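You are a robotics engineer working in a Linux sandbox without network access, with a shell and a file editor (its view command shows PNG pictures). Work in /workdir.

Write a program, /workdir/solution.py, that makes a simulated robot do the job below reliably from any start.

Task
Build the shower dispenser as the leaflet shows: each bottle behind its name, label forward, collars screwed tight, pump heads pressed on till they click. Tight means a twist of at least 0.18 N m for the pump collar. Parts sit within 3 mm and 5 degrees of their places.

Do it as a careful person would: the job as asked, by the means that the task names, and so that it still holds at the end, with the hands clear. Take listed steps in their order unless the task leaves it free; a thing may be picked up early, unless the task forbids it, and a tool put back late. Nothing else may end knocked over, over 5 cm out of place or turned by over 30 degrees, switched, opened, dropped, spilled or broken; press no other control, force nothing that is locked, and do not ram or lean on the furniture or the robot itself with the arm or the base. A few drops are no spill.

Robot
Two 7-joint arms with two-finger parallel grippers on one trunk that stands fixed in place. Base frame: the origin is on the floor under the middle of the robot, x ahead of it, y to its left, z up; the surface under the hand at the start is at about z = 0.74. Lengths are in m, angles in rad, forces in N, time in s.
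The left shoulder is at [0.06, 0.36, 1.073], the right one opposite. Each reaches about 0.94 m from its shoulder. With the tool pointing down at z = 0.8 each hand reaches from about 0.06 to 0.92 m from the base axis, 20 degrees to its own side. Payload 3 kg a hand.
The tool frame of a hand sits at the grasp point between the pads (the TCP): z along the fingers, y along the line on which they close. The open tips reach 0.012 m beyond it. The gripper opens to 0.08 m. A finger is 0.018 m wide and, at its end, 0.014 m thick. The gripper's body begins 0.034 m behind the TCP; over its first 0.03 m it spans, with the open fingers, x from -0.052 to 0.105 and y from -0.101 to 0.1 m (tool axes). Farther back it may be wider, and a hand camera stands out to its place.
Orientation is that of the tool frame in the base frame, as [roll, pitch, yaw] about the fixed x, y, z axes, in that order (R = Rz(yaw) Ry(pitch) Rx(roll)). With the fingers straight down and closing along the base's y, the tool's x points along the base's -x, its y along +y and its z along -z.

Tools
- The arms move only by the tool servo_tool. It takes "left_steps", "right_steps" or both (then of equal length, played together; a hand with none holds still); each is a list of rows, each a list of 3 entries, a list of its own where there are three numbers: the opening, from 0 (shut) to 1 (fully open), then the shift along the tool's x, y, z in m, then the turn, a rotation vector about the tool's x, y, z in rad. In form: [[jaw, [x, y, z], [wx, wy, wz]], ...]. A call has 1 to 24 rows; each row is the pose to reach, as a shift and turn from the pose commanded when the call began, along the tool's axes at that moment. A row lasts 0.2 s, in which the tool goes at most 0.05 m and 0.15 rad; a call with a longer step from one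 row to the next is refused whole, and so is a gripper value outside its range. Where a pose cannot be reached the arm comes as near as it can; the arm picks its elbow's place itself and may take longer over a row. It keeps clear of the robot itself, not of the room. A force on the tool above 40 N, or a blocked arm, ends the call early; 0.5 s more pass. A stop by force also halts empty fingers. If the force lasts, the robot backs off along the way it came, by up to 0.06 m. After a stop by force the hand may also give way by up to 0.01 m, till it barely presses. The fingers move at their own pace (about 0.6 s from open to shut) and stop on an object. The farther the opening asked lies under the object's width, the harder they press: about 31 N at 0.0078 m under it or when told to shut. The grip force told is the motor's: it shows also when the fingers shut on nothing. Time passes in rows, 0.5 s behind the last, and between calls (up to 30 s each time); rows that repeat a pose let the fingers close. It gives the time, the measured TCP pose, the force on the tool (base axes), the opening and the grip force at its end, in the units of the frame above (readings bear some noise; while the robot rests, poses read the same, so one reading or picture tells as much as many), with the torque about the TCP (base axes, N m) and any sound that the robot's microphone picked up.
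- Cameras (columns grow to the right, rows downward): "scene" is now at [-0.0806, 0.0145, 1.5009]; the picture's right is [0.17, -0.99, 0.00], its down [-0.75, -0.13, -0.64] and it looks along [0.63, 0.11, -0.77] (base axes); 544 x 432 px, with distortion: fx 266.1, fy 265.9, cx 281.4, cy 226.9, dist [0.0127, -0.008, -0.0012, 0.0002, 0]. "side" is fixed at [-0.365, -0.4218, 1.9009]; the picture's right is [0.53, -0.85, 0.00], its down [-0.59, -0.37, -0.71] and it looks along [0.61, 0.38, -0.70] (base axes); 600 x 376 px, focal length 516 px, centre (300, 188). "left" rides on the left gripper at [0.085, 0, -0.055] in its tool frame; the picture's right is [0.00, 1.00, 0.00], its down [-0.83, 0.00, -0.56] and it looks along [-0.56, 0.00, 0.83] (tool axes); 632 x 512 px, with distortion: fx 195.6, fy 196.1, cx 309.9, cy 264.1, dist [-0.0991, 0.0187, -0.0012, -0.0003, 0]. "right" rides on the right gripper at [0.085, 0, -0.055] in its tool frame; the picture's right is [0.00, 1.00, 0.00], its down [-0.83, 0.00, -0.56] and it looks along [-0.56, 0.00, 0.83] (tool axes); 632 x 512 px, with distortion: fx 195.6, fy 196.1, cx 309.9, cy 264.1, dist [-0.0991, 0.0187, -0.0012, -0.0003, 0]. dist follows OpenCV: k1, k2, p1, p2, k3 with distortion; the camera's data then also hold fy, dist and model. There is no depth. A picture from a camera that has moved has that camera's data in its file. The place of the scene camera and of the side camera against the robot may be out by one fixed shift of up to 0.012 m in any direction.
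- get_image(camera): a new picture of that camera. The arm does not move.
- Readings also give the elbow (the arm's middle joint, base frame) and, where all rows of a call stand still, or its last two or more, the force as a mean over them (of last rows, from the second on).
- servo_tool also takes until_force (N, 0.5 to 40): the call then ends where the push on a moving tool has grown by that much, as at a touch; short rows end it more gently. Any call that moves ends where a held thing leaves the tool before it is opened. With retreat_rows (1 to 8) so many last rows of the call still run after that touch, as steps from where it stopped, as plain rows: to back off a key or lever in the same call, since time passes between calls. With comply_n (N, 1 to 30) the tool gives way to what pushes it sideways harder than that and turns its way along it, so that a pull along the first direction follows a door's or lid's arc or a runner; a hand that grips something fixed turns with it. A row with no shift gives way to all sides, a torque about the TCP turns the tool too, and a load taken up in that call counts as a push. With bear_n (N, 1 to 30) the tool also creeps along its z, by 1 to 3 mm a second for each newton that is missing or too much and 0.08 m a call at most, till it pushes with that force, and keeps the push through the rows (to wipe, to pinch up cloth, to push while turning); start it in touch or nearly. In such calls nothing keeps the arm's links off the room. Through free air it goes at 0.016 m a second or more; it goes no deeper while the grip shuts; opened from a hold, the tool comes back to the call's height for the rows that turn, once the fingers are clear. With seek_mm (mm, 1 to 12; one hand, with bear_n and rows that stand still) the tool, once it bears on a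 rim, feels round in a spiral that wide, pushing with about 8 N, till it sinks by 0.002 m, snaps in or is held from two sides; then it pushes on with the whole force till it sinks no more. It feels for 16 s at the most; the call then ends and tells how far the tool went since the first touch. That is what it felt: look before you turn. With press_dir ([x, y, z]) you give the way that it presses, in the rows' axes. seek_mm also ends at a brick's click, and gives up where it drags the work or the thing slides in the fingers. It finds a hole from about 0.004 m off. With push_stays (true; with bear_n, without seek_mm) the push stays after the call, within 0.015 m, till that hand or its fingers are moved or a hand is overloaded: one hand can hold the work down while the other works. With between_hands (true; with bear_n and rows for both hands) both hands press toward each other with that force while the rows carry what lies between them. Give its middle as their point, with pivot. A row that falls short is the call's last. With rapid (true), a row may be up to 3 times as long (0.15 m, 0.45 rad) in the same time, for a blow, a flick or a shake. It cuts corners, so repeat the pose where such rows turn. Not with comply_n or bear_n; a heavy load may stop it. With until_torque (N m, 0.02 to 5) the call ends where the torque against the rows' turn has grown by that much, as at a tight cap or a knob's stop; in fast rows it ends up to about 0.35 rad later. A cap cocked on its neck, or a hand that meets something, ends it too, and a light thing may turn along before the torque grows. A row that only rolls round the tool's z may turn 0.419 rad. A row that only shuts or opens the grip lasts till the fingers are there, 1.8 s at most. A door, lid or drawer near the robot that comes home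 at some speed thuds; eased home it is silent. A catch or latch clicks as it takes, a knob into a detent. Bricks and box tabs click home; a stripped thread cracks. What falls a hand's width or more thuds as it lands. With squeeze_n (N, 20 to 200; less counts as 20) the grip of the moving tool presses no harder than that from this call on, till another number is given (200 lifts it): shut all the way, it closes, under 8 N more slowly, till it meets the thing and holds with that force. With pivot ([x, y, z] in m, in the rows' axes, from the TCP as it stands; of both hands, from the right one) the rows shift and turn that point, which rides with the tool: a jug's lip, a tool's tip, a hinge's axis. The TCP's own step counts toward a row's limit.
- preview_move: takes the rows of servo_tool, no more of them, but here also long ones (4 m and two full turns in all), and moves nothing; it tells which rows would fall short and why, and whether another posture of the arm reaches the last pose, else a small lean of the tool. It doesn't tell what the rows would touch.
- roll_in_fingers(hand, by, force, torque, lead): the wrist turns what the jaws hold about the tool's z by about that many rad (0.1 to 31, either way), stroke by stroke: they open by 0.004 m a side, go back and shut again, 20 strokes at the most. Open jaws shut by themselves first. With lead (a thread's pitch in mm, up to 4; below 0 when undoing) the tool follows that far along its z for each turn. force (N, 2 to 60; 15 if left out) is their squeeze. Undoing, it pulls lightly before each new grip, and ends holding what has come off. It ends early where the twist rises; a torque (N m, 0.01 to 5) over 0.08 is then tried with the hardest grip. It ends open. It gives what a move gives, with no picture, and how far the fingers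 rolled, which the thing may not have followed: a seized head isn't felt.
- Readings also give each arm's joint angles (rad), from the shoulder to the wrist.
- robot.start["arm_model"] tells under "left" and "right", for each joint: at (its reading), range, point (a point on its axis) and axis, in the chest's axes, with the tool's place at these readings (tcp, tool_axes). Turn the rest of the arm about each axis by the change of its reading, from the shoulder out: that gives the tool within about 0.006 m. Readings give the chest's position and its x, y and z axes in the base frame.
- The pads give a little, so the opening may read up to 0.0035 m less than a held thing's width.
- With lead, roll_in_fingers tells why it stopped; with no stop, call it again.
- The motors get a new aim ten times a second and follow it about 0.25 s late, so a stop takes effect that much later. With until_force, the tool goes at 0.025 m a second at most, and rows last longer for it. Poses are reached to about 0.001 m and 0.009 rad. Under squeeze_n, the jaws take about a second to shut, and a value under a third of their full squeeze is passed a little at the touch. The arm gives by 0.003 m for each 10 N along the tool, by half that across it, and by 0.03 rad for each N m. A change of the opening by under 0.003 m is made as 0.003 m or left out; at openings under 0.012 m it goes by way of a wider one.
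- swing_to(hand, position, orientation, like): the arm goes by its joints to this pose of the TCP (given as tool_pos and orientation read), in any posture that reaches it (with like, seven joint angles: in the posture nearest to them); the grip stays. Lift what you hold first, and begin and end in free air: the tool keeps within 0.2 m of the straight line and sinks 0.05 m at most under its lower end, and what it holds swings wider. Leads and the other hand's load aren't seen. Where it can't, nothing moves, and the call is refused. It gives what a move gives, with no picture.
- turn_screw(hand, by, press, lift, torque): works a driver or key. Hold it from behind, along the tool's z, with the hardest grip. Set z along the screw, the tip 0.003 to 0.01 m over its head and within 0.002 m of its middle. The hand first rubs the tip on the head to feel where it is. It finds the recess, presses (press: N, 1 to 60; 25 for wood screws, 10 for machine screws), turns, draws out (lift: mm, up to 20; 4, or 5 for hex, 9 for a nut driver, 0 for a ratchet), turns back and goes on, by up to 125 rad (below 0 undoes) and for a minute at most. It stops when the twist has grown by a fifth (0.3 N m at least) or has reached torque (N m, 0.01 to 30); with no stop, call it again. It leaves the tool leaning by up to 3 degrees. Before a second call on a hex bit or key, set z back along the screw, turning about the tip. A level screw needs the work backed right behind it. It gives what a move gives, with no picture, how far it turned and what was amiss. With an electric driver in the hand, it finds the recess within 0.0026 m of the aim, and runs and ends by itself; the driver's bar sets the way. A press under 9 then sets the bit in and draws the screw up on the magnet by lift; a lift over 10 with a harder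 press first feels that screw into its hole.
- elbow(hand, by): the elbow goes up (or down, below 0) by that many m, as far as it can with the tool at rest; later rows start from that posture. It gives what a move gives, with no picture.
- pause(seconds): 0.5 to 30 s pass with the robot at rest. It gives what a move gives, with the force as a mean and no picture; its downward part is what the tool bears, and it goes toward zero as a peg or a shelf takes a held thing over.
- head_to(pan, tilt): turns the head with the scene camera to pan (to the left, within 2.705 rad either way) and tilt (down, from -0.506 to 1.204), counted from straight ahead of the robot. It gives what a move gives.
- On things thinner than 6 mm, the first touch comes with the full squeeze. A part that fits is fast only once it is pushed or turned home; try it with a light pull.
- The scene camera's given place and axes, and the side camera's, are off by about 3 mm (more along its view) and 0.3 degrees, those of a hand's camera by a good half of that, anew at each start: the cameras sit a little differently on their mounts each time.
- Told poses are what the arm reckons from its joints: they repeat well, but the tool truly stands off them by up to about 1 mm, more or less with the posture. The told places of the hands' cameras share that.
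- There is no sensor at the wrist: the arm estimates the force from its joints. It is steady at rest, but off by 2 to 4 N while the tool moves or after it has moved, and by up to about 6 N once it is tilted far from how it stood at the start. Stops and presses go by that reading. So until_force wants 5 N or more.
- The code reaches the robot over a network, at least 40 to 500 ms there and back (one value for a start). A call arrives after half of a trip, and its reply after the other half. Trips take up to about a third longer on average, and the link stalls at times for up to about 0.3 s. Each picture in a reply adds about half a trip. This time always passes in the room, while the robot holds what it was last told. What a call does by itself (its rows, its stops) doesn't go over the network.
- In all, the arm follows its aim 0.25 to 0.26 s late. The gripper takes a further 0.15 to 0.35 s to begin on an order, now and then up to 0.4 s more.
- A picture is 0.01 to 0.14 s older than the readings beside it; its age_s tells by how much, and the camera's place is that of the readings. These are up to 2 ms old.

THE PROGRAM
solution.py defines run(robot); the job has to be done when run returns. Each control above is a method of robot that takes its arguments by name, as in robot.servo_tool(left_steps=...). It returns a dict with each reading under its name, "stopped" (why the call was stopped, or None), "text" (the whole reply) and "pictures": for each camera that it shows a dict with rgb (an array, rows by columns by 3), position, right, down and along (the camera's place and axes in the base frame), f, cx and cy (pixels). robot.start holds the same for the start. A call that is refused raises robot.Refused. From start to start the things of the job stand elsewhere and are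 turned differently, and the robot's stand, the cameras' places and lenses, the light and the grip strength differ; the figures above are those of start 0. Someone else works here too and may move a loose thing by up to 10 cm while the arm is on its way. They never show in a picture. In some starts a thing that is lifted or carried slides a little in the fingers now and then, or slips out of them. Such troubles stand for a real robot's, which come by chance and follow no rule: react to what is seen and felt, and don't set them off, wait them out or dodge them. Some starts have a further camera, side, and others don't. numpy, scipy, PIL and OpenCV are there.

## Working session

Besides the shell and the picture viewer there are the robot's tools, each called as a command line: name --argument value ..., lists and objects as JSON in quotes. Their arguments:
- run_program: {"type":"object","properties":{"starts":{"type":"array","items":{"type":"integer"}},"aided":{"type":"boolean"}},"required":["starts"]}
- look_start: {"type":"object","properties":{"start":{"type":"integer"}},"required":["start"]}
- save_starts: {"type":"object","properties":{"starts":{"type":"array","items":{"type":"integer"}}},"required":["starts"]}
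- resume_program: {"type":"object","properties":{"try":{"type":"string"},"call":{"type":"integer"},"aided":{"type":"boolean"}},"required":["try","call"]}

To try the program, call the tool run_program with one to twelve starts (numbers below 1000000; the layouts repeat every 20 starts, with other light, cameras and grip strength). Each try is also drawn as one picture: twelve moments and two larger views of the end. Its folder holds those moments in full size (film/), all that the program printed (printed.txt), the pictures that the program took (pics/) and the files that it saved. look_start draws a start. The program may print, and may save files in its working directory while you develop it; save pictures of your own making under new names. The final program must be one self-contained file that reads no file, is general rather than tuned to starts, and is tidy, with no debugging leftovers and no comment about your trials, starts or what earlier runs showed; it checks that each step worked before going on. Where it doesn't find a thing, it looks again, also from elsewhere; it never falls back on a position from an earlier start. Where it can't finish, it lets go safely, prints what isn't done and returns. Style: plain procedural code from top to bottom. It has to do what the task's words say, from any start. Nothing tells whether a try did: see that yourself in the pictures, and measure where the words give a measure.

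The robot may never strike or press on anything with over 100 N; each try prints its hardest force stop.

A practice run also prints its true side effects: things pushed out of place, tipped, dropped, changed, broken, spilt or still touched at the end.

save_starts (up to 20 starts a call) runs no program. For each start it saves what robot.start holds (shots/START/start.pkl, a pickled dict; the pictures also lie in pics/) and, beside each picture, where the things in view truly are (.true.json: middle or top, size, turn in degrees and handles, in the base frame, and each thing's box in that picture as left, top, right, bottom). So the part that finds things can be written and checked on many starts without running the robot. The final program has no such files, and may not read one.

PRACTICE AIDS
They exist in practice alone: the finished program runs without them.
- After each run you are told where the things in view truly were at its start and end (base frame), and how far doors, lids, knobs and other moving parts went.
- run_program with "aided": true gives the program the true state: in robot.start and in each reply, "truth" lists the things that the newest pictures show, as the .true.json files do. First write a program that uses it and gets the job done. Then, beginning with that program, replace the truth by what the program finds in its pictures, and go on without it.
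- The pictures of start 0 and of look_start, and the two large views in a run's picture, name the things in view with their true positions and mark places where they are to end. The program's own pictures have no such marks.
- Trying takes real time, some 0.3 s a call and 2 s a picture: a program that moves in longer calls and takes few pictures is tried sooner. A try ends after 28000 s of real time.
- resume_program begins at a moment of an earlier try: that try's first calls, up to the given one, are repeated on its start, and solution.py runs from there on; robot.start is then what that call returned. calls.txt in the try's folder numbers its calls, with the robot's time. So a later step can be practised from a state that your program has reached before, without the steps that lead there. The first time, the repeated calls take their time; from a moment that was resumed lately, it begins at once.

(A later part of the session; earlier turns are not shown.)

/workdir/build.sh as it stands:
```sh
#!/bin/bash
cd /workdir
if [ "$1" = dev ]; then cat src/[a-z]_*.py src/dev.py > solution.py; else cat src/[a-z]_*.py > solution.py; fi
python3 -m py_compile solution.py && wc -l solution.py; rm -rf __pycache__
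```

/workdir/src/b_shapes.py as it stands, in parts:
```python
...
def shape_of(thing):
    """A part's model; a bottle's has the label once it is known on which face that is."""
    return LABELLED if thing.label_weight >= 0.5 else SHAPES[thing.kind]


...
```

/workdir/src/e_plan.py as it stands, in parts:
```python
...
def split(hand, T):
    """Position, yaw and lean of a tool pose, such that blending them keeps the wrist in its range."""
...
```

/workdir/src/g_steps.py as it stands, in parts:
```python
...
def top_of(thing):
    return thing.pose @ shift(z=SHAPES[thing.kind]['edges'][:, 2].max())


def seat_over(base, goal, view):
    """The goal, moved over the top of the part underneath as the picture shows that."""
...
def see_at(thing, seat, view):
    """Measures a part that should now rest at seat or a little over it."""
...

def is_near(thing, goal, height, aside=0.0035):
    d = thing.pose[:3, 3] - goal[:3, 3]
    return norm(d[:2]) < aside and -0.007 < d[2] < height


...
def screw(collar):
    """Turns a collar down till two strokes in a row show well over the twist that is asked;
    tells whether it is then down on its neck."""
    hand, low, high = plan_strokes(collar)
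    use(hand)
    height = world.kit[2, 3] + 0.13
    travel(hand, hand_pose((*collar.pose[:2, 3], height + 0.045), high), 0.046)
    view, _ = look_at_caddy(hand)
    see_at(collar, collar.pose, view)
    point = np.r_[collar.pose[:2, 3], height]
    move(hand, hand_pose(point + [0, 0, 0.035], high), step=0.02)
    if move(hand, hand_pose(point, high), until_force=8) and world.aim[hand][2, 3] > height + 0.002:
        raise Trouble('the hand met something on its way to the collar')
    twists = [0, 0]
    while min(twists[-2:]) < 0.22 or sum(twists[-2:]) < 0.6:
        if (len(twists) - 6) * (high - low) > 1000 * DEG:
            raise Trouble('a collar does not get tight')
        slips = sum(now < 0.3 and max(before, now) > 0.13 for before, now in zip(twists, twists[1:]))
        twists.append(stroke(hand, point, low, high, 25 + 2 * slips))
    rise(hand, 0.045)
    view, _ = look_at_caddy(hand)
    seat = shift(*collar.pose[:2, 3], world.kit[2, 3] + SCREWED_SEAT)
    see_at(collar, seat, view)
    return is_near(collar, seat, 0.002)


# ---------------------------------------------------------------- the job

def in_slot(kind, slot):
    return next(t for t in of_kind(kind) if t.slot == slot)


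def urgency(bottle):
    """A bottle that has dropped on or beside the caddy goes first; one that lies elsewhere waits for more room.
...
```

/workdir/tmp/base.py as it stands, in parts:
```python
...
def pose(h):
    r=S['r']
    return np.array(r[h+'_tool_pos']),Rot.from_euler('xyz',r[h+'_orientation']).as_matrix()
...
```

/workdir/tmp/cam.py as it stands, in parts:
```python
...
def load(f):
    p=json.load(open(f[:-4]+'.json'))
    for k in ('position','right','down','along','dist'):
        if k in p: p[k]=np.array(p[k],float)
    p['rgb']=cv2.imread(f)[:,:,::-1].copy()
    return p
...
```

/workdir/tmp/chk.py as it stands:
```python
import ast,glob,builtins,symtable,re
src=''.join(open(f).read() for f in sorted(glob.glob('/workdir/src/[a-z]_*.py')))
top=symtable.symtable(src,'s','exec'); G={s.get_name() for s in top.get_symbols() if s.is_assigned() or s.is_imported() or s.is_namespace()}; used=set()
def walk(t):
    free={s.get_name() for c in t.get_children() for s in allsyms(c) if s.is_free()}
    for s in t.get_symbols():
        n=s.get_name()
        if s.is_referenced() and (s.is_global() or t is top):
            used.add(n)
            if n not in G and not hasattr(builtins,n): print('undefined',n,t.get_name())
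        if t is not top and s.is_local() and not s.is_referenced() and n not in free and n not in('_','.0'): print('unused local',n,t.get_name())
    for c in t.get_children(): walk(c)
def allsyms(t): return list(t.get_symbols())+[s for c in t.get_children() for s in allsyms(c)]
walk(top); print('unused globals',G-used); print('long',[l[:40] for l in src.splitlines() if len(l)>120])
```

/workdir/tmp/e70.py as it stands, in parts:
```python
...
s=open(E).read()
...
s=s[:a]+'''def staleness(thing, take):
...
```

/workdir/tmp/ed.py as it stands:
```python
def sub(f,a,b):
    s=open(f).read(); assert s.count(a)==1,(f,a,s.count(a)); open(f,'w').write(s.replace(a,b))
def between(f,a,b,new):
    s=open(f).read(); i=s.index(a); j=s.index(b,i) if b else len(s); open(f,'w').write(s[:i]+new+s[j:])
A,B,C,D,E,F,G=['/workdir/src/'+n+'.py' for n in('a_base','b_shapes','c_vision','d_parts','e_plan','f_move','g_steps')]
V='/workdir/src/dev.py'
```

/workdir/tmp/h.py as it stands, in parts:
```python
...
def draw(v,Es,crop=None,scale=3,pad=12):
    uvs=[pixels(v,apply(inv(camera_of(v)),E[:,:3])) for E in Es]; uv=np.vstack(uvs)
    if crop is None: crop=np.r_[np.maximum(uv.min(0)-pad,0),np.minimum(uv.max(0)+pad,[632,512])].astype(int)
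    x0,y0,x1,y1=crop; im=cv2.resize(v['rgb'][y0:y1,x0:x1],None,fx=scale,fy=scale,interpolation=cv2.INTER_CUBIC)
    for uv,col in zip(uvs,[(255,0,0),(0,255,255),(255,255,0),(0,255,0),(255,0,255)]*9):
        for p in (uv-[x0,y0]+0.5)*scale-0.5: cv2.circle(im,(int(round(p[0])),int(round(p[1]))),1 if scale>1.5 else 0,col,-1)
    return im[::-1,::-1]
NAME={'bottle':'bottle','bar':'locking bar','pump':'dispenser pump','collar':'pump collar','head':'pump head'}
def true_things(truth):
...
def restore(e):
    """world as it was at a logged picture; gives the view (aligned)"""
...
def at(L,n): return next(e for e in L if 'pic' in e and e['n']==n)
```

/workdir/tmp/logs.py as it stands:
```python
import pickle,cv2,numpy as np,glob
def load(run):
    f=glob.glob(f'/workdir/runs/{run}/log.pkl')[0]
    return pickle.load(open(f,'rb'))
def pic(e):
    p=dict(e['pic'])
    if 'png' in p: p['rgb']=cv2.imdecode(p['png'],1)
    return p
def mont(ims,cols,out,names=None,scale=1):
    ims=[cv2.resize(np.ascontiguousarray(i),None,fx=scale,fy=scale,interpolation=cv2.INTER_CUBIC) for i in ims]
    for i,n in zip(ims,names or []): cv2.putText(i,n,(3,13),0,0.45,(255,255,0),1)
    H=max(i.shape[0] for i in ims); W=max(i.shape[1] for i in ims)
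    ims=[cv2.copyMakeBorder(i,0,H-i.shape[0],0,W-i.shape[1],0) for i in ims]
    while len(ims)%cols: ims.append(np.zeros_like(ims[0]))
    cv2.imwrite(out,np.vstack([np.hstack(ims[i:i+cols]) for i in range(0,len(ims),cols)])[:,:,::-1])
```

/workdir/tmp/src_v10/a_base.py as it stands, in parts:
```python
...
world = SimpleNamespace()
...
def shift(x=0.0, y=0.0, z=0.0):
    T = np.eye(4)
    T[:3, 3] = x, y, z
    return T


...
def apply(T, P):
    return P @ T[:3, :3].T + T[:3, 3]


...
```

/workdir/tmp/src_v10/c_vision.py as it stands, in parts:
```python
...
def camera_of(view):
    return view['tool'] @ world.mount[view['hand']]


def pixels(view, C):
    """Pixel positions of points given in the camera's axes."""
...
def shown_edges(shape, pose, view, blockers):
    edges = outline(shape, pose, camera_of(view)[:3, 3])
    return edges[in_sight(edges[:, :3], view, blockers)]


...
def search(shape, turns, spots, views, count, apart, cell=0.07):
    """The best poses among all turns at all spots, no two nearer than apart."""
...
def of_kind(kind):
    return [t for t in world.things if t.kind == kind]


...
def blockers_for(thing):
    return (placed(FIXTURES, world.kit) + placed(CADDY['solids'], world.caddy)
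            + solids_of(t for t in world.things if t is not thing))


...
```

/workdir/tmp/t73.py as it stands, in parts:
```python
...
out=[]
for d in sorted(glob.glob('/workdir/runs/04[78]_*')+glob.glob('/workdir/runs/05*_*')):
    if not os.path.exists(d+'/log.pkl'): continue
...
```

```bash
cd /workdir/tmp; cat > t82.py <<'X'
import re,glob,numpy as np
from collections import defaultdict
R=defaultdict(list)
for d in sorted(glob.glob('/workdir/runs/0[3-5]*_*')):
    try: lines=open(d+'/log.txt').read().splitlines()
    except: continue
    cur=''
    for l in lines:
        if '== install' in l: cur=l.split('== install ')[1].split()[0]
        m=re.search(r'#(\d+) +seat .*base err \[(.*?)\]',l)
        if m: R[cur].append((np.array(m.group(2).split(),float)[:2],d[-12:],int(m.group(1))))
for k,v in R.items():
    e=np.array([np.linalg.norm(x[0]) for x in v]); print(k,len(e),np.percentile(e,[50,90,99,100]).round(2))
    print('   ',[(x[1],x[2],round(float(n),1)) for x,n in zip(v,e) if n>1.4][:24])
X
python3 t82.py; cat > t83.py <<'X'
from h import *
L=load(sys.argv[1]); ims=[];names=[]
for n in map(int,sys.argv[2:]):
    v=restore(at(L,n)); p=min(of_kind('pump'),key=lambda t:norm((t.pose-v['tool'])[:2,3]))
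    c=min(of_kind('collar'),key=lambda t:norm((t.pose-v['tool'])[:2,3]))
    Es=[shown_edges(shape_of(t),t.pose,v,blockers_for(t)) for t in (p,c)]
    u=pixels(v,apply(inv(camera_of(v)),top_of(p)[:3,3])).astype(int)
    ims.append(draw(v,Es,crop=(u[0]-50,u[1]-50,u[0]+50,u[1]+50),scale=4)); names.append(str(n))
mont(ims,3,'/workdir/tmp/m.png',names)
X
python3 t83.py 052_start391 529 532 616
```

```text
pump 279 [0.85 1.53 3.34 6.33]
    [('035_start101', 171, 2.2), ('035_start101', 174, 2.0), ('035_start208', 135, 1.4), ('035_start208', 176, 2.7), ('035_start208', 179, 2.4), ('035_start261', 149, 1.6), ('035_start265', 134, 1.4), ('035_start265', 153, 1.4), ('035_start265', 178, 1.6), ('035_start308', 149, 1.9), ('035_start308', 152, 2.3), ('035_start310', 172, 1.7), ('035_start310', 175, 1.5), ('047_start351', 153, 2.2), ('047_start351', 156, 3.1), ('047_start353', 128, 1.8), ('047_start353', 131, 1.4), ('048_start354', 131, 1.5), ('048_start355', 152, 1.8), ('048_start357', 130, 1.4), ('048_start357', 171, 1.5), ('048_start357', 174, 2.4), ('048_start359', 153, 1.5), ('050_start361', 309, 1.4)]
collar 347 [0.64 1.32 1.88 2.08]
    [('035_start111', 197, 1.4), ('035_start111', 200, 1.4), ('035_start233', 194, 1.6), ('035_start233', 197, 1.6), ('047_start350', 448, 1.4), ('047_start352', 463, 1.4), ('047_start352', 484, 1.4), ('047_start352', 529, 1.5), ('047_start352', 532, 1.6), ('047_start352', 552, 1.8), ('047_start352', 555, 1.7), ('047_start352', 648, 1.5), ('047_start352', 715, 1.9), ('047_start352', 718, 2.0), ('047_start353', 284, 1.4), ('047_start353', 397, 1.6), ('047_start353', 522, 1.4), ('047_start353', 525, 1.6), ('048_start358', 239, 1.4), ('048_start358', 242, 1.8), ('050_start364', 240, 1.8), ('050_start364', 243, 2.1), ('050_start364', 336, 1.8), ('050_start364',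 339, 1.9)]
head 215 [ 0.63  1.97 20.73 21.5 ]
    [('035_start283', 452, 1.5), ('035_start283', 455, 1.5), ('050_start362', 624, 2.4), ('050_start362', 798, 17.6), ('050_start362', 801, 19.4), ('050_start362', 811, 20.3), ('050_start362', 821, 20.7), ('050_start362', 831, 20.8), ('050_start362', 841, 20.7), ('050_start362', 874, 20.0), ('050_start362', 877, 20.0), ('050_start362', 887, 19.9), ('050_start362', 897, 21.5), ('050_start362', 907, 19.4), ('050_start364', 600, 1.6), ('050_start364', 603, 1.6), ('051_start366', 643, 1.8), ('051_start366', 653, 1.6), ('052_start388', 529, 1.4), ('052_start388', 532, 1.5), ('052_start390', 506, 1.9), ('052_start390', 509, 2.0), ('052_start390', 597, 1.7), ('052_start390', 600, 1.8)]
```

View /workdir/tmp/m.png

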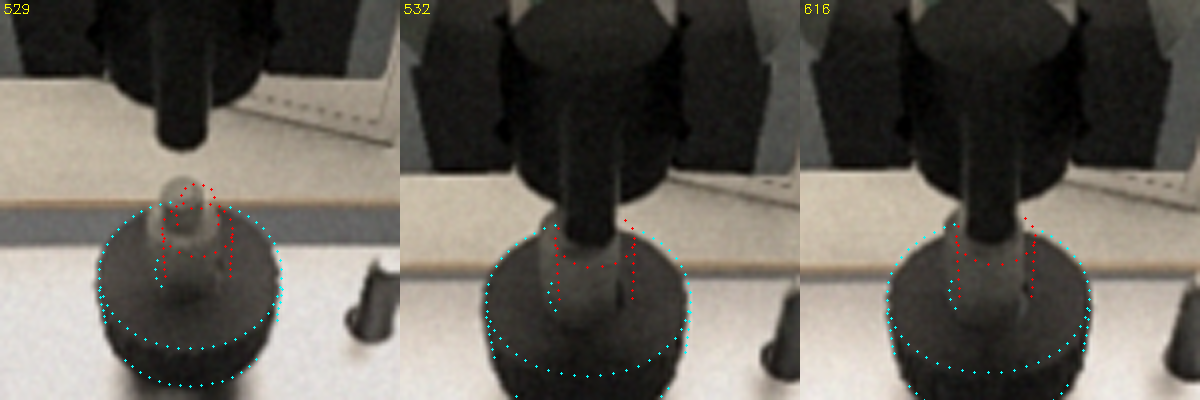

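```bash
cd /workdir/tmp; cat > t84.py <<'X'
from h import *
R={k:[] for k in 'abcd'}; who=[]
runs=sorted(glob.glob('/workdir/runs/035_*')+glob.glob('/workdir/runs/04[78]_*')+glob.glob('/workdir/runs/05[012]_*'))[int(sys.argv[1])::2]
for d in runs:
    if '362' in d: continue
    try: L=load(d.split('/')[-1])
    except Exception: continue
    for e in L:
        if 'pic' not in e or not e['truth'] or not any(e['held']): continue
        if e['things'][e['held'].index(True)]['kind']!='head' or 'line_up' not in e['tag'] and 'lower' not in e['tag']: continue
        v=restore(e)
        if norm((world.held.pose-world.kit)[0,3])>0.01: continue
        p=min(of_kind('pump'),key=lambda t:norm((t.pose-world.held.pose)[:2,3])); c=min(of_kind('collar'),key=lambda t:norm((t.pose-world.held.pose)[:2,3]))
        tr=[x['centre'] for x in e['truth'] if 'dispenser pump' in x['name'] and norm(np.array(x['centre'][:2])-p.pose[:2,3])<0.01]
        if not tr: continue
        tr=np.array(tr[0][:2]); p0,c0=p.pose,c.pose; g=np.eye(4)
        R['a'].append(seat_over(p,g,v)[:2,3]-tr); p.pose=p0
        p.pose=shift(*c0[:2,3],p0[2,3]); R['b'].append(seat_over(p,g,v)[:2,3]-tr); p.pose=shift(*c0[:2,3],p0[2,3])
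        R['c'].append(seat_over(c,g,v)[:2,3]-tr)
        p.pose=shift(*top_of(c)[:2,3],p0[2,3]); R['d'].append(seat_over(p,g,v)[:2,3]-tr)
        who.append((d[-12:],e['n']))
pickle.dump((R,who),open('t84_%s.pkl'%sys.argv[1],'wb'))
X
python3 t84.py 0 & python3 t84.py 1; wait; python3 - <<'X'
import pickle,numpy as np
A=[pickle.load(open('/workdir/tmp/t84_%d.pkl'%i,'rb')) for i in (0,1)]
for k in 'abcd':
    e=np.array(A[0][0][k]+A[1][0][k])*1000; m=np.median(e,0); n=np.linalg.norm(e-m,axis=1)
    print(k,len(e),m.round(2),e.std(0).round(2),np.percentile(n,[50,90,99,100]).round(2))
X
```

```text
a 198 [-0.01  0.1 ] [0.6  0.72] [0.53 1.39 3.02 3.13]
b 198 [0.07 0.11] [0.5  0.51] [0.51 1.16 1.68 1.73]
c 198 [-0.28  0.06] [0.75 0.62] [0.86 1.48 2.06 2.46]
d 198 [-0.    0.12] [0.54 0.52] [0.53 1.17 1.76 1.97]
```

```bash
cd /workdir/tmp; cat > e2.py <<'X'
from ed import *
sub(G,"""    see_at(collar, seat, view)
    return is_near(collar, seat, 0.002)
""","""    see_at(collar, seat, view)
    # The collar has drawn the pump to its middle.
    pump = in_slot('pump', collar.slot)
    pump.pose = shift(*collar.pose[:2, 3], pump.pose[2, 3])
    return is_near(collar, seat, 0.002)
""")
blk='''def in_slot(kind, slot):
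    return next(t for t in of_kind(kind) if t.slot == slot)


'''
sub(G,blk,'')
sub(G,"def is_near(",blk+"def is_near(")
X
python3 e2.py; cd ..; ./build.sh dev; python3 tmp/chk.py | grep -v "unused local"
```

```text
2010 solution.py
unused globals {'run'}
long []
```

run_program --starts '[393,394,395,396,397,398,399,400,401,402,404,410]' --aided true

```text
start 393: the program ran to its end; ended at 766 s after 370 calls; force stops 0; side effects: none; picture: runs/053_start393/film.png
truly, at the start (base frame, m): locking bar middle [0.57, 0.05, 0.764], turned -90.0 degrees; square shampoo bottle middle [0.67, 0.3, 0.81], turned -90.0 degrees; dispenser pump middle [0.77, -0.13, 0.808], turned -90.0 degrees; square conditioner bottle middle [0.77, 0.23, 0.81], turned -90.0 degrees; dispenser pump middle [0.77, -0.19, 0.808], turned -90.0 degrees; square shower gel bottle middle [0.758, 0.331, 0.81], turned 162.0 degrees; dispenser pump middle [0.77, -0.25, 0.808], turned -90.0 degrees; pump collar middle [0.68, -0.125, 0.759], turned -90.0 degrees; pump head middle [0.615, -0.102, 0.761], turned 139.0 degrees; pump collar middle [0.68, -0.191, 0.759], turned -90.0 degrees; pump head middle [0.586, -0.191, 0.761], turned -90.0 degrees; pump collar middle [0.693, -0.272, 0.759], turned -60.0 degrees; pump head middle [0.586, -0.257, 0.761], turned -90.0 degrees; letter box lock of flat 6 middle [0.442, -0.56, 1.115], turned to 0.0 degrees (shut 0.0, open 90.0); letter flap of flat 8 middle [0.542, -0.546, 1.04], turned to -0.0 degrees (shut 0.0, open 80.0); letter box door of flat 6 middle [0.542, -0.546, 1.132], turned to 0.0 degrees (shut 0.0, open 88.0)
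truly, at the end (base frame, m): locking bar middle [0.71, 0.05, 0.858], turned -90.0 degrees; square shampoo bottle middle [0.71, 0.118, 0.817], turned -90.0 degrees; dispenser pump middle [0.71, -0.018, 0.851], turned -90.0 degrees; square conditioner bottle middle [0.71, 0.051, 0.817], turned -90.0 degrees; dispenser pump middle [0.711, 0.117, 0.851], turned -80.0 degrees; square shower gel bottle middle [0.71, -0.018, 0.817], turned -89.0 degrees; dispenser pump middle [0.709, 0.05, 0.851], turned -90.0 degrees; pump collar middle [0.68, -0.125, 0.759], turned -90.0 degrees; pump head middle [0.615, -0.102, 0.761], turned 139.0 degrees; pump collar middle [0.711, 0.117, 0.889], turned -74.0 degrees; pump head middle [0.586, -0.191, 0.761], turned -90.0 degrees; pump collar middle [0.733, -0.219, 0.759], turned -64.0 degrees; pump head middle [0.586, -0.257, 0.761], turned -90.0 degrees; letter flap of flat 8 middle [0.542, -0.546, 1.04], turned to -0.0 degrees (shut 0.0, open 80.0); letter box door of flat 8 middle [0.542, -0.546, 1.007], turned to 0.0 degrees (shut 0.0, open 88.0); letter box door of flat 6 middle [0.542, -0.546, 1.132], turned to 0.0 degrees (shut 0.0, open 88.0)
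truly, parts that move: letter box lock of flat 6 turns from 0 (shut) to 90 (open) degrees: 0 at the start, 0 to 0 on the way, 0 at the end; letter flap of flat 8 turns from 0 (shut) to 80 (open) degrees: -0 at the start, -0 to -0 on the way, -0 at the end; letter box door of flat 6 turns from 0 (shut) to 88 (open) degrees: 0 at the start, 0 to 0 on the way, 0 at the end; letter box door of flat 7 turns from 0 (shut) to 88 (open) degrees: 0 at the start, 0 to 0 on the way, 0 at the end; letter flap of flat 7 turns from 0 (shut) to 80 (open) degrees: -0 at the start, -0 to -0 on the way, -0 at the end; letter box door of flat 8 turns from 0 (shut) to 88 (open) degrees: 0 at the start, 0 to 0 on the way, 0 at the end
Stopped: a collar is not to be found. Not done: collars, pump heads.

start 394: the program ran to its end; ended at 929 s after 484 calls; force stops 0; side effects: none; picture: runs/053_start394/film.png
truly, at the start (base frame, m): locking bar middle [0.47, 0.05, 0.764], turned -90.0 degrees; square shampoo bottle middle [0.56, 0.296, 0.81], turned 127.0 degrees; dispenser pump middle [0.67, -0.13, 0.808], turned -90.0 degrees; square conditioner bottle middle [0.67, 0.23, 0.81], turned -90.0 degrees; dispenser pump middle [0.67, -0.19, 0.808], turned -90.0 degrees; square shower gel bottle middle [0.67, 0.34, 0.81], turned -90.0 degrees; dispenser pump middle [0.67, -0.25, 0.808], turned -90.0 degrees; pump collar middle [0.575, -0.141, 0.759], turned 86.0 degrees; pump head middle [0.486, -0.125, 0.761], turned -90.0 degrees; pump collar middle [0.58, -0.191, 0.759], turned -90.0 degrees; pump head middle [0.515, -0.179, 0.761], turned 103.0 degrees; pump collar middle [0.575, -0.264, 0.759], turned -173.0 degrees; pump head middle [0.486, -0.257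, 0.761], turned -90.0 degrees; letter box lock of flat 5 middle [0.612, -0.56, 1.115], turned to 0.0 degrees (shut 0.0, open 90.0); letter box lock of flat 7 middle [0.612, -0.56, 0.99], turned to 0.0 degrees (shut 0.0, open 90.0); letter flap of flat 8 middle [0.442, -0.546, 1.04], turned to -0.0 degrees (shut 0.0, open 80.0)
truly, at the end (base frame, m): locking bar middle [0.611, 0.05, 0.858], turned -90.0 degrees; square shampoo bottle middle [0.611, 0.119, 0.817], turned -90.0 degrees; dispenser pump middle [0.611, 0.12, 0.851], turned -93.0 degrees; square conditioner bottle middle [0.611, 0.051, 0.817], turned -90.0 degrees; dispenser pump middle [0.611, 0.05, 0.851], turned -85.0 degrees; square shower gel bottle middle [0.611, -0.017, 0.817], turned -90.0 degrees; dispenser pump middle [0.611, -0.017, 0.851], turned -81.0 degrees; pump collar middle [0.611, -0.017, 0.873], turned 88.0 degrees; pump head middle [0.602, 0.05, 0.904], turned -90.0 degrees; pump collar middle [0.611, 0.051, 0.873], turned -101.0 degrees; pump head middle [0.602, -0.017, 0.904], turned -92.0 degrees; pump collar middle [0.611, 0.119, 0.873], turned -164.0 degrees; pump head middle [0.602, 0.12, 0.904], turned -90.0 degrees; letter flap of flat 8 middle [0.442, -0.546, 1.04], turned to -0.0 degrees (shut 0.0, open 80.0); letter box door of flat 8 middle [0.442, -0.546, 1.007], turned to 0.0 degrees (shut 0.0, open 88.0); letter box door of flat 6 middle [0.442, -0.546, 1.132], turned to 0.0 degrees (shut 0.0, open 88.0)
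truly, parts that move: letter box lock of flat 5 turns from 0 (shut) to 90 (open) degrees: 0 at the start, 0 to 0 on the way, 0 at the end; letter box lock of flat 7 turns from 0 (shut) to 90 (open) degrees: 0 at the start, 0 to 0 on the way, 0 at the end; letter flap of flat 8 turns from 0 (shut) to 80 (open) degrees: -0 at the start, -0 to -0 on the way, -0 at the end; letter flap of flat 7 turns from 0 (shut) to 80 (open) degrees: -0 at the start, -0 to -0 on the way, -0 at the end; letter box door of flat 8 turns from 0 (shut) to 88 (open) degrees: 0 at the start, 0 to 0 on the way, 0 at the end; letter box door of flat 6 turns from 0 (shut) to 88 (open) degrees: 0 at the start, 0 to 0 on the way, 0 at the end; letter box door of flat 7 turns from 0 (shut) to 88 (open) degrees: 0 at the start, 0 to 0 on the way, 0 at the end
The dispenser is built.

start 395: the program ran to its end; ended at 955 s after 514 calls; force stops 0; side effects: none; picture: runs/053_start395/film.png
truly, at the start (base frame, m): locking bar middle [0.52, 0.05, 0.764], turned -90.0 degrees; square shampoo bottle middle [0.62, 0.3, 0.81], turned -90.0 degrees; dispenser pump middle [0.72, -0.13, 0.808], turned -90.0 degrees; square conditioner bottle middle [0.72, 0.23, 0.81], turned -90.0 degrees; dispenser pump middle [0.72, -0.19, 0.808], turned -90.0 degrees; square shower gel bottle middle [0.72, 0.34, 0.81], turned -90.0 degrees; dispenser pump middle [0.72, -0.25, 0.808], turned -90.0 degrees; pump collar middle [0.643, -0.13, 0.759], turned 5.0 degrees; pump head middle [0.536, -0.125, 0.761], turned -90.0 degrees; pump collar middle [0.63, -0.191, 0.759], turned -90.0 degrees; pump head middle [0.536, -0.191, 0.761], turned -90.0 degrees; pump collar middle [0.63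, -0.257, 0.759], turned -90.0 degrees; pump head middle [0.536, -0.257, 0.761], turned -90.0 degrees; letter flap of flat 8 middle [0.492, -0.546, 1.04], turned to -0.0 degrees (shut 0.0, open 80.0); letter box door of flat 6 middle [0.492, -0.546, 1.132], turned to 0.0 degrees (shut 0.0, open 88.0); letter box door of flat 8 middle [0.492, -0.546, 1.007], turned to 0.0 degrees (shut 0.0, open 88.0)
truly, at the end (base frame, m): locking bar middle [0.66, 0.05, 0.858], turned -90.0 degrees; square shampoo bottle middle [0.661, 0.119, 0.817], turned -90.0 degrees; dispenser pump middle [0.66, -0.017, 0.851], turned -90.0 degrees; square conditioner bottle middle [0.661, 0.051, 0.817], turned -90.0 degrees; dispenser pump middle [0.662, 0.12, 0.851], turned -84.0 degrees; square shower gel bottle middle [0.661, -0.017, 0.817], turned -90.0 degrees; dispenser pump middle [0.661, 0.051, 0.851], turned -92.0 degrees; pump collar middle [0.661, -0.017, 0.873], turned 9.0 degrees; pump head middle [0.651, -0.017, 0.904], turned -90.0 degrees; pump collar middle [0.661, 0.051, 0.873], turned -101.0 degrees; pump head middle [0.652, 0.05, 0.904], turned -89.0 degrees; pump collar middle [0.661, 0.119, 0.873], turned -76.0 degrees; pump head middle [0.653, 0.12, 0.904], turned -89.0 degrees; letter flap of flat 8 middle [0.492, -0.546, 1.04], turned to -0.0 degrees (shut 0.0, open 80.0); letter box door of flat 8 middle [0.492, -0.546, 1.007], turned to 0.0 degrees (shut 0.0, open 88.0); letter box door of flat 6 middle [0.492, -0.546, 1.132], turned to 0.0 degrees (shut 0.0, open 88.0)
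truly, parts that move: letter flap of flat 8 turns from 0 (shut) to 80 (open) degrees: -0 at the start, -0 to -0 on the way, -0 at the end; letter box door of flat 6 turns from 0 (shut) to 88 (open) degrees: 0 at the start, 0 to 0 on the way, 0 at the end; letter box door of flat 8 turns from 0 (shut) to 88 (open) degrees: 0 at the start, 0 to 0 on the way, 0 at the end; letter flap of flat 7 turns from 0 (shut) to 80 (open) degrees: -0 at the start, -0 to -0 on the way, -0 at the end; letter box door of flat 7 turns from 0 (shut) to 88 (open) degrees: 0 at the start, 0 to 0 on the way, 0 at the end; letter box lock of flat 7 turns from 0 (shut) to 90 (open) degrees: 0 at the start, 0 to 0 on the way, 0 at the end
The dispenser is built.

start 396: the program ran to its end; ended at 1171 s after 551 calls; force stops 0; side effects: none; picture: runs/053_start396/film.png
truly, at the start (base frame, m): locking bar middle [0.57, 0.1, 0.764], turned -90.0 degrees; square shampoo bottle middle [0.67, 0.35, 0.81], turned -90.0 degrees; dispenser pump middle [0.77, -0.08, 0.808], turned -90.0 degrees; square conditioner bottle middle [0.77, 0.28, 0.81], turned -90.0 degrees; dispenser pump middle [0.77, -0.14, 0.808], turned -90.0 degrees; square shower gel bottle middle [0.771, 0.375, 0.81], turned -144.0 degrees; dispenser pump middle [0.77, -0.2, 0.808], turned -90.0 degrees; pump collar middle [0.688, -0.057, 0.759], turned 66.0 degrees; pump head middle [0.592, -0.066, 0.761], turned 2.0 degrees; pump collar middle [0.68, -0.141, 0.759], turned -90.0 degrees; pump head middle [0.586, -0.141, 0.761], turned -90.0 degrees; pump collar middle [0.68, -0.207, 0.759], turned -90.0 degrees; pump head middle [0.586, -0.207, 0.761], turned -90.0 degrees; letter box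 door of flat 6 middle [0.542, -0.496, 1.132], turned to 0.0 degrees (shut 0.0, open 88.0); letter flap of flat 8 middle [0.542, -0.496, 1.04], turned to -0.0 degrees (shut 0.0, open 80.0); letter box door of flat 8 middle [0.542, -0.496, 1.007], turned to 0.0 degrees (shut 0.0, open 88.0)
truly, at the end (base frame, m): locking bar middle [0.71, 0.1, 0.858], turned -90.0 degrees; square shampoo bottle middle [0.711, 0.168, 0.817], turned -90.0 degrees; dispenser pump middle [0.711, 0.168, 0.851], turned -85.0 degrees; square conditioner bottle middle [0.711, 0.1, 0.817], turned -90.0 degrees; dispenser pump middle [0.71, 0.1, 0.851], turned -87.0 degrees; square shower gel bottle middle [0.71, 0.032, 0.817], turned -91.0 degrees; dispenser pump middle [0.71, 0.033, 0.851], turned -45.0 degrees; pump collar middle [0.71, 0.032, 0.873], turned 73.0 degrees; pump head middle [0.701, 0.033, 0.904], turned -90.0 degrees; pump collar middle [0.711, 0.168, 0.873], turned -30.0 degrees; pump head middle [0.703, 0.168, 0.904], turned -91.0 degrees; pump collar middle [0.711, 0.1, 0.873], turned -69.0 degrees; pump head middle [0.702, 0.1, 0.904], turned -91.0 degrees; letter flap of flat 8 middle [0.542, -0.496, 1.04], turned to -0.0 degrees (shut 0.0, open 80.0); letter box door of flat 8 middle [0.542, -0.496, 1.007], turned to 0.0 degrees (shut 0.0, open 88.0); letter box door of flat 6 middle [0.542, -0.496, 1.132], turned to 0.0 degrees (shut 0.0, open 88.0)
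truly, parts that move: letter box door of flat 6 turns from 0 (shut) to 88 (open) degrees: 0 at the start, 0 to 0 on the way, 0 at the end; letter flap of flat 8 turns from 0 (shut) to 80 (open) degrees: -0 at the start, -0 to -0 on the way, -0 at the end; letter box door of flat 8 turns from 0 (shut) to 88 (open) degrees: 0 at the start, 0 to 0 on the way, 0 at the end; letter box lock of flat 7 turns from 0 (shut) to 90 (open) degrees: 0 at the start, 0 to 0 on the way, 0 at the end; letter flap of flat 7 turns from 0 (shut) to 80 (open) degrees: -0 at the start, -0 to -0 on the way, -0 at the end; letter box door of flat 7 turns from 0 (shut) to 88 (open) degrees: 0 at the start, 0 to 0 on the way, 0 at the end
The dispenser is built.

start 397: the program ran to its end; ended at 1039 s after 500 calls; force stops 0; side effects: none; picture: runs/053_start397/film.png
truly, at the start (base frame, m): locking bar middle [0.47, 0.0, 0.764], turned -90.0 degrees; square shampoo bottle middle [0.57, 0.25, 0.81], turned -90.0 degrees; dispenser pump middle [0.67, -0.18, 0.808], turned -90.0 degrees; square conditioner bottle middle [0.67, 0.18, 0.81], turned -90.0 degrees; dispenser pump middle [0.67, -0.24, 0.808], turned -90.0 degrees; square shower gel bottle middle [0.67, 0.29, 0.81], turned -90.0 degrees; dispenser pump middle [0.67, -0.3, 0.808], turned -90.0 degrees; pump collar middle [0.562, -0.191, 0.759], turned -87.0 degrees; pump head middle [0.486, -0.175, 0.761], turned -90.0 degrees; pump collar middle [0.58, -0.241, 0.759], turned -90.0 degrees; pump head middle [0.485, -0.243, 0.761], turned 19.0 degrees; pump collar middle [0.58, -0.307, 0.759], turned -90.0 degrees; pump head middle [0.486, -0.307, 0.761], turned -90.0 degrees; letter box door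 of flat 6 middle [0.442, -0.596, 1.132], turned to 0.0 degrees (shut 0.0, open 88.0); letter flap of flat 6 middle [0.442, -0.596, 1.165], turned to -0.0 degrees (shut 0.0, open 80.0); letter flap of flat 8 middle [0.442, -0.596, 1.04], turned to -0.0 degrees (shut 0.0, open 80.0)
truly, at the end (base frame, m): locking bar middle [0.61, 0.0, 0.858], turned -90.0 degrees; square shampoo bottle middle [0.611, 0.069, 0.817], turned -90.0 degrees; dispenser pump middle [0.611, -0.067, 0.851], turned -90.0 degrees; square conditioner bottle middle [0.611, 0.001, 0.817], turned -90.0 degrees; dispenser pump middle [0.611, 0.069, 0.851], turned -84.0 degrees; square shower gel bottle middle [0.611, -0.067, 0.817], turned -90.0 degrees; dispenser pump middle [0.611, 0.001, 0.851], turned -91.0 degrees; pump collar middle [0.611, -0.067, 0.873], turned -88.0 degrees; pump head middle [0.602, 0.069, 0.904], turned -89.0 degrees; pump collar middle [0.611, 0.001, 0.873], turned -105.0 degrees; pump head middle [0.602, 0.0, 0.904], turned -89.0 degrees; pump collar middle [0.611, 0.069, 0.873], turned -102.0 degrees; pump head middle [0.602, -0.067, 0.904], turned -90.0 degrees; letter flap of flat 8 middle [0.442, -0.596, 1.04], turned to -0.0 degrees (shut 0.0, open 80.0); letter box door of flat 8 middle [0.442, -0.596, 1.007], turned to 0.0 degrees (shut 0.0, open 88.0); letter box door of flat 6 middle [0.442, -0.596, 1.132], turned to 0.0 degrees (shut 0.0, open 88.0)
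truly, parts that move: letter box door of flat 6 turns from 0 (shut) to 88 (open) degrees: 0 at the start, 0 to 0 on the way, 0 at the end; letter flap of flat 6 turns from 0 (shut) to 80 (open) degrees: -0 at the start, -0 to -0 on the way, -0 at the end; letter flap of flat 8 turns from 0 (shut) to 80 (open) degrees: -0 at the start, -0 to -0 on the way, -0 at the end; letter box lock of flat 7 turns from 0 (shut) to 90 (open) degrees: 0 at the start, 0 to 0 on the way, 0 at the end; letter flap of flat 7 turns from 0 (shut) to 80 (open) degrees: -0 at the start, -0 to -0 on the way, -0 at the end; letter box door of flat 8 turns from 0 (shut) to 88 (open) degrees: 0 at the start, 0 to 0 on the way, 0 at the end; letter box door of flat 7 turns from 0 (shut) to 88 (open) degrees: 0 at the start, 0 to 0 on the way, 0 at the end
The dispenser is built.

start 398: the program ran to its end; ended at 818 s after 494 calls; force stops 0; side effects: none; picture: runs/053_start398/film.png
truly, at the start (base frame, m): locking bar middle [0.47, -0.05, 0.764], turned -90.0 degrees; square shampoo bottle middle [0.57, 0.2, 0.81], turned -90.0 degrees; dispenser pump middle [0.67, -0.23, 0.808], turned -90.0 degrees; square conditioner bottle middle [0.67, 0.13, 0.81], turned -90.0 degrees; dispenser pump middle [0.67, -0.29, 0.808], turned -90.0 degrees; square shower gel bottle middle [0.686, 0.236, 0.81], turned -179.0 degrees; dispenser pump middle [0.67, -0.35, 0.808], turned -90.0 degrees; pump collar middle [0.58, -0.225, 0.759], turned -90.0 degrees; pump head middle [0.486, -0.225, 0.761], turned -90.0 degrees; pump collar middle [0.58, -0.291, 0.759], turned -90.0 degrees; pump head middle [0.486, -0.291, 0.761], turned -90.0 degrees; pump collar middle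 [0.576, -0.376, 0.759], turned 164.0 degrees; pump head middle [0.506, -0.362, 0.761], turned 164.0 degrees; dispenser caddy middle [0.61, -0.05, 0.817], turned -90.0 degrees; grey work board middle [0.58, -0.05, 0.786], turned -90.0 degrees; shower dispenser leaflet middle [0.895, -0.064, 0.873], turned -97.0 degrees
truly, at the end (base frame, m): locking bar middle [0.61, -0.05, 0.858], turned -90.0 degrees; square shampoo bottle middle [0.611, 0.019, 0.817], turned -90.0 degrees; dispenser pump middle [0.611, -0.117, 0.851], turned -90.0 degrees; square conditioner bottle middle [0.61, -0.049, 0.817], turned -91.0 degrees; dispenser pump middle [0.61, 0.019, 0.851], turned -86.0 degrees; square shower gel bottle middle [0.611, -0.117, 0.817], turned -91.0 degrees; dispenser pump middle [0.61, -0.05, 0.851], turned -94.0 degrees; pump collar middle [0.611, -0.117, 0.873], turned -88.0 degrees; pump head middle [0.601, -0.05, 0.904], turned -90.0 degrees; pump collar middle [0.61, -0.049, 0.873], turned -102.0 degrees; pump head middle [0.602, 0.019, 0.904], turned -89.0 degrees; pump collar middle [0.611, 0.019, 0.873], turned 154.0 degrees; pump head middle [0.602, -0.117, 0.904], turned -90.0 degrees; letter flap of flat 8 middle [0.442, -0.646, 1.04], turned to -0.0 degrees (shut 0.0, open 80.0); letter box door of flat 8 middle [0.442, -0.646, 1.007], turned to 0.0 degrees (shut 0.0, open 88.0); letter box door of flat 6 middle [0.442, -0.646, 1.132], turned to 0.0 degrees (shut 0.0, open 88.0)
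truly, parts that move: letter box door of flat 6 turns from 0 (shut) to 88 (open) degrees: 0 at the start, 0 to 0 on the way, 0 at the end; letter flap of flat 8 turns from 0 (shut) to 80 (open) degrees: -0 at the start, -0 to -0 on the way, -0 at the end; letter flap of flat 6 turns from 0 (shut) to 80 (open) degrees: -0 at the start, -0 to -0 on the way, -0 at the end; letter box lock of flat 7 turns from 0 (shut) to 90 (open) degrees: 0 at the start, 0 to 0 on the way, 0 at the end; letter flap of flat 7 turns from 0 (shut) to 80 (open) degrees: -0 at the start, -0 to -0 on the way, -0 at the end; letter box door of flat 8 turns from 0 (shut) to 88 (open) degrees: 0 at the start, 0 to 0 on the way, 0 at the end; letter box door of flat 7 turns from 0 (shut) to 88 (open) degrees: 0 at the start, 0 to 0 on the way, 0 at the end
The dispenser is built.

start 399: the program ran to its end; ended at 753 s after 358 calls; force stops 0; side effects: none; picture: runs/053_start399/film.png
truly, at the start (base frame, m): locking bar middle [0.47, 0.15, 0.764], turned -90.0 degrees; square shampoo bottle middle [0.57, 0.4, 0.81], turned -90.0 degrees; dispenser pump middle [0.67, -0.03, 0.808], turned -90.0 degrees; square conditioner bottle middle [0.67, 0.33, 0.81], turned -90.0 degrees; dispenser pump middle [0.67, -0.09, 0.808], turned -90.0 degrees; square shower gel bottle middle [0.657, 0.42, 0.81], turned 39.0 degrees; dispenser pump middle [0.67, -0.15, 0.808], turned -90.0 degrees; pump collar middle [0.586, -0.043, 0.759], turned -94.0 degrees; pump head middle [0.486, -0.025, 0.761], turned -90.0 degrees; pump collar middle [0.58, -0.091, 0.759], turned -90.0 degrees; pump head middle [0.486, -0.091, 0.761], turned -90.0 degrees; pump collar middle [0.58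, -0.157, 0.759], turned -90.0 degrees; pump head middle [0.486, -0.157, 0.761], turned -90.0 degrees; letter box door of flat 6 middle [0.442, -0.446, 1.132], turned to 0.0 degrees (shut 0.0, open 88.0); letter flap of flat 8 middle [0.442, -0.446, 1.04], turned to -0.0 degrees (shut 0.0, open 80.0); letter flap of flat 6 middle [0.442, -0.446, 1.165], turned to -0.0 degrees (shut 0.0, open 80.0)
truly, at the end (base frame, m): locking bar middle [0.61, 0.15, 0.858], turned -90.0 degrees; square shampoo bottle middle [0.61, 0.218, 0.817], turned -91.0 degrees; dispenser pump middle [0.61, 0.218, 0.851], turned -45.0 degrees; square conditioner bottle middle [0.61, 0.15, 0.817], turned -90.0 degrees; dispenser pump middle [0.61, 0.15, 0.851], turned -90.0 degrees; square shower gel bottle middle [0.61, 0.083, 0.817], turned -90.0 degrees; dispenser pump middle [0.61, 0.082, 0.851], turned -30.0 degrees; pump collar middle [0.586, -0.043, 0.759], turned -94.0 degrees; pump head middle [0.486, -0.025, 0.761], turned -90.0 degrees; pump collar middle [0.58, -0.091, 0.759], turned -90.0 degrees; pump head middle [0.486, -0.091, 0.761], turned -90.0 degrees; pump collar middle [0.61, 0.217, 0.889], turned -74.0 degrees; pump head middle [0.486, -0.157, 0.761], turned -90.0 degrees; letter flap of flat 8 middle [0.442, -0.446, 1.04], turned to -0.0 degrees (shut 0.0, open 80.0); letter box door of flat 8 middle [0.442, -0.446, 1.007], turned to 0.0 degrees (shut 0.0, open 88.0); letter box door of flat 6 middle [0.442, -0.446, 1.132], turned to 0.0 degrees (shut 0.0, open 88.0)
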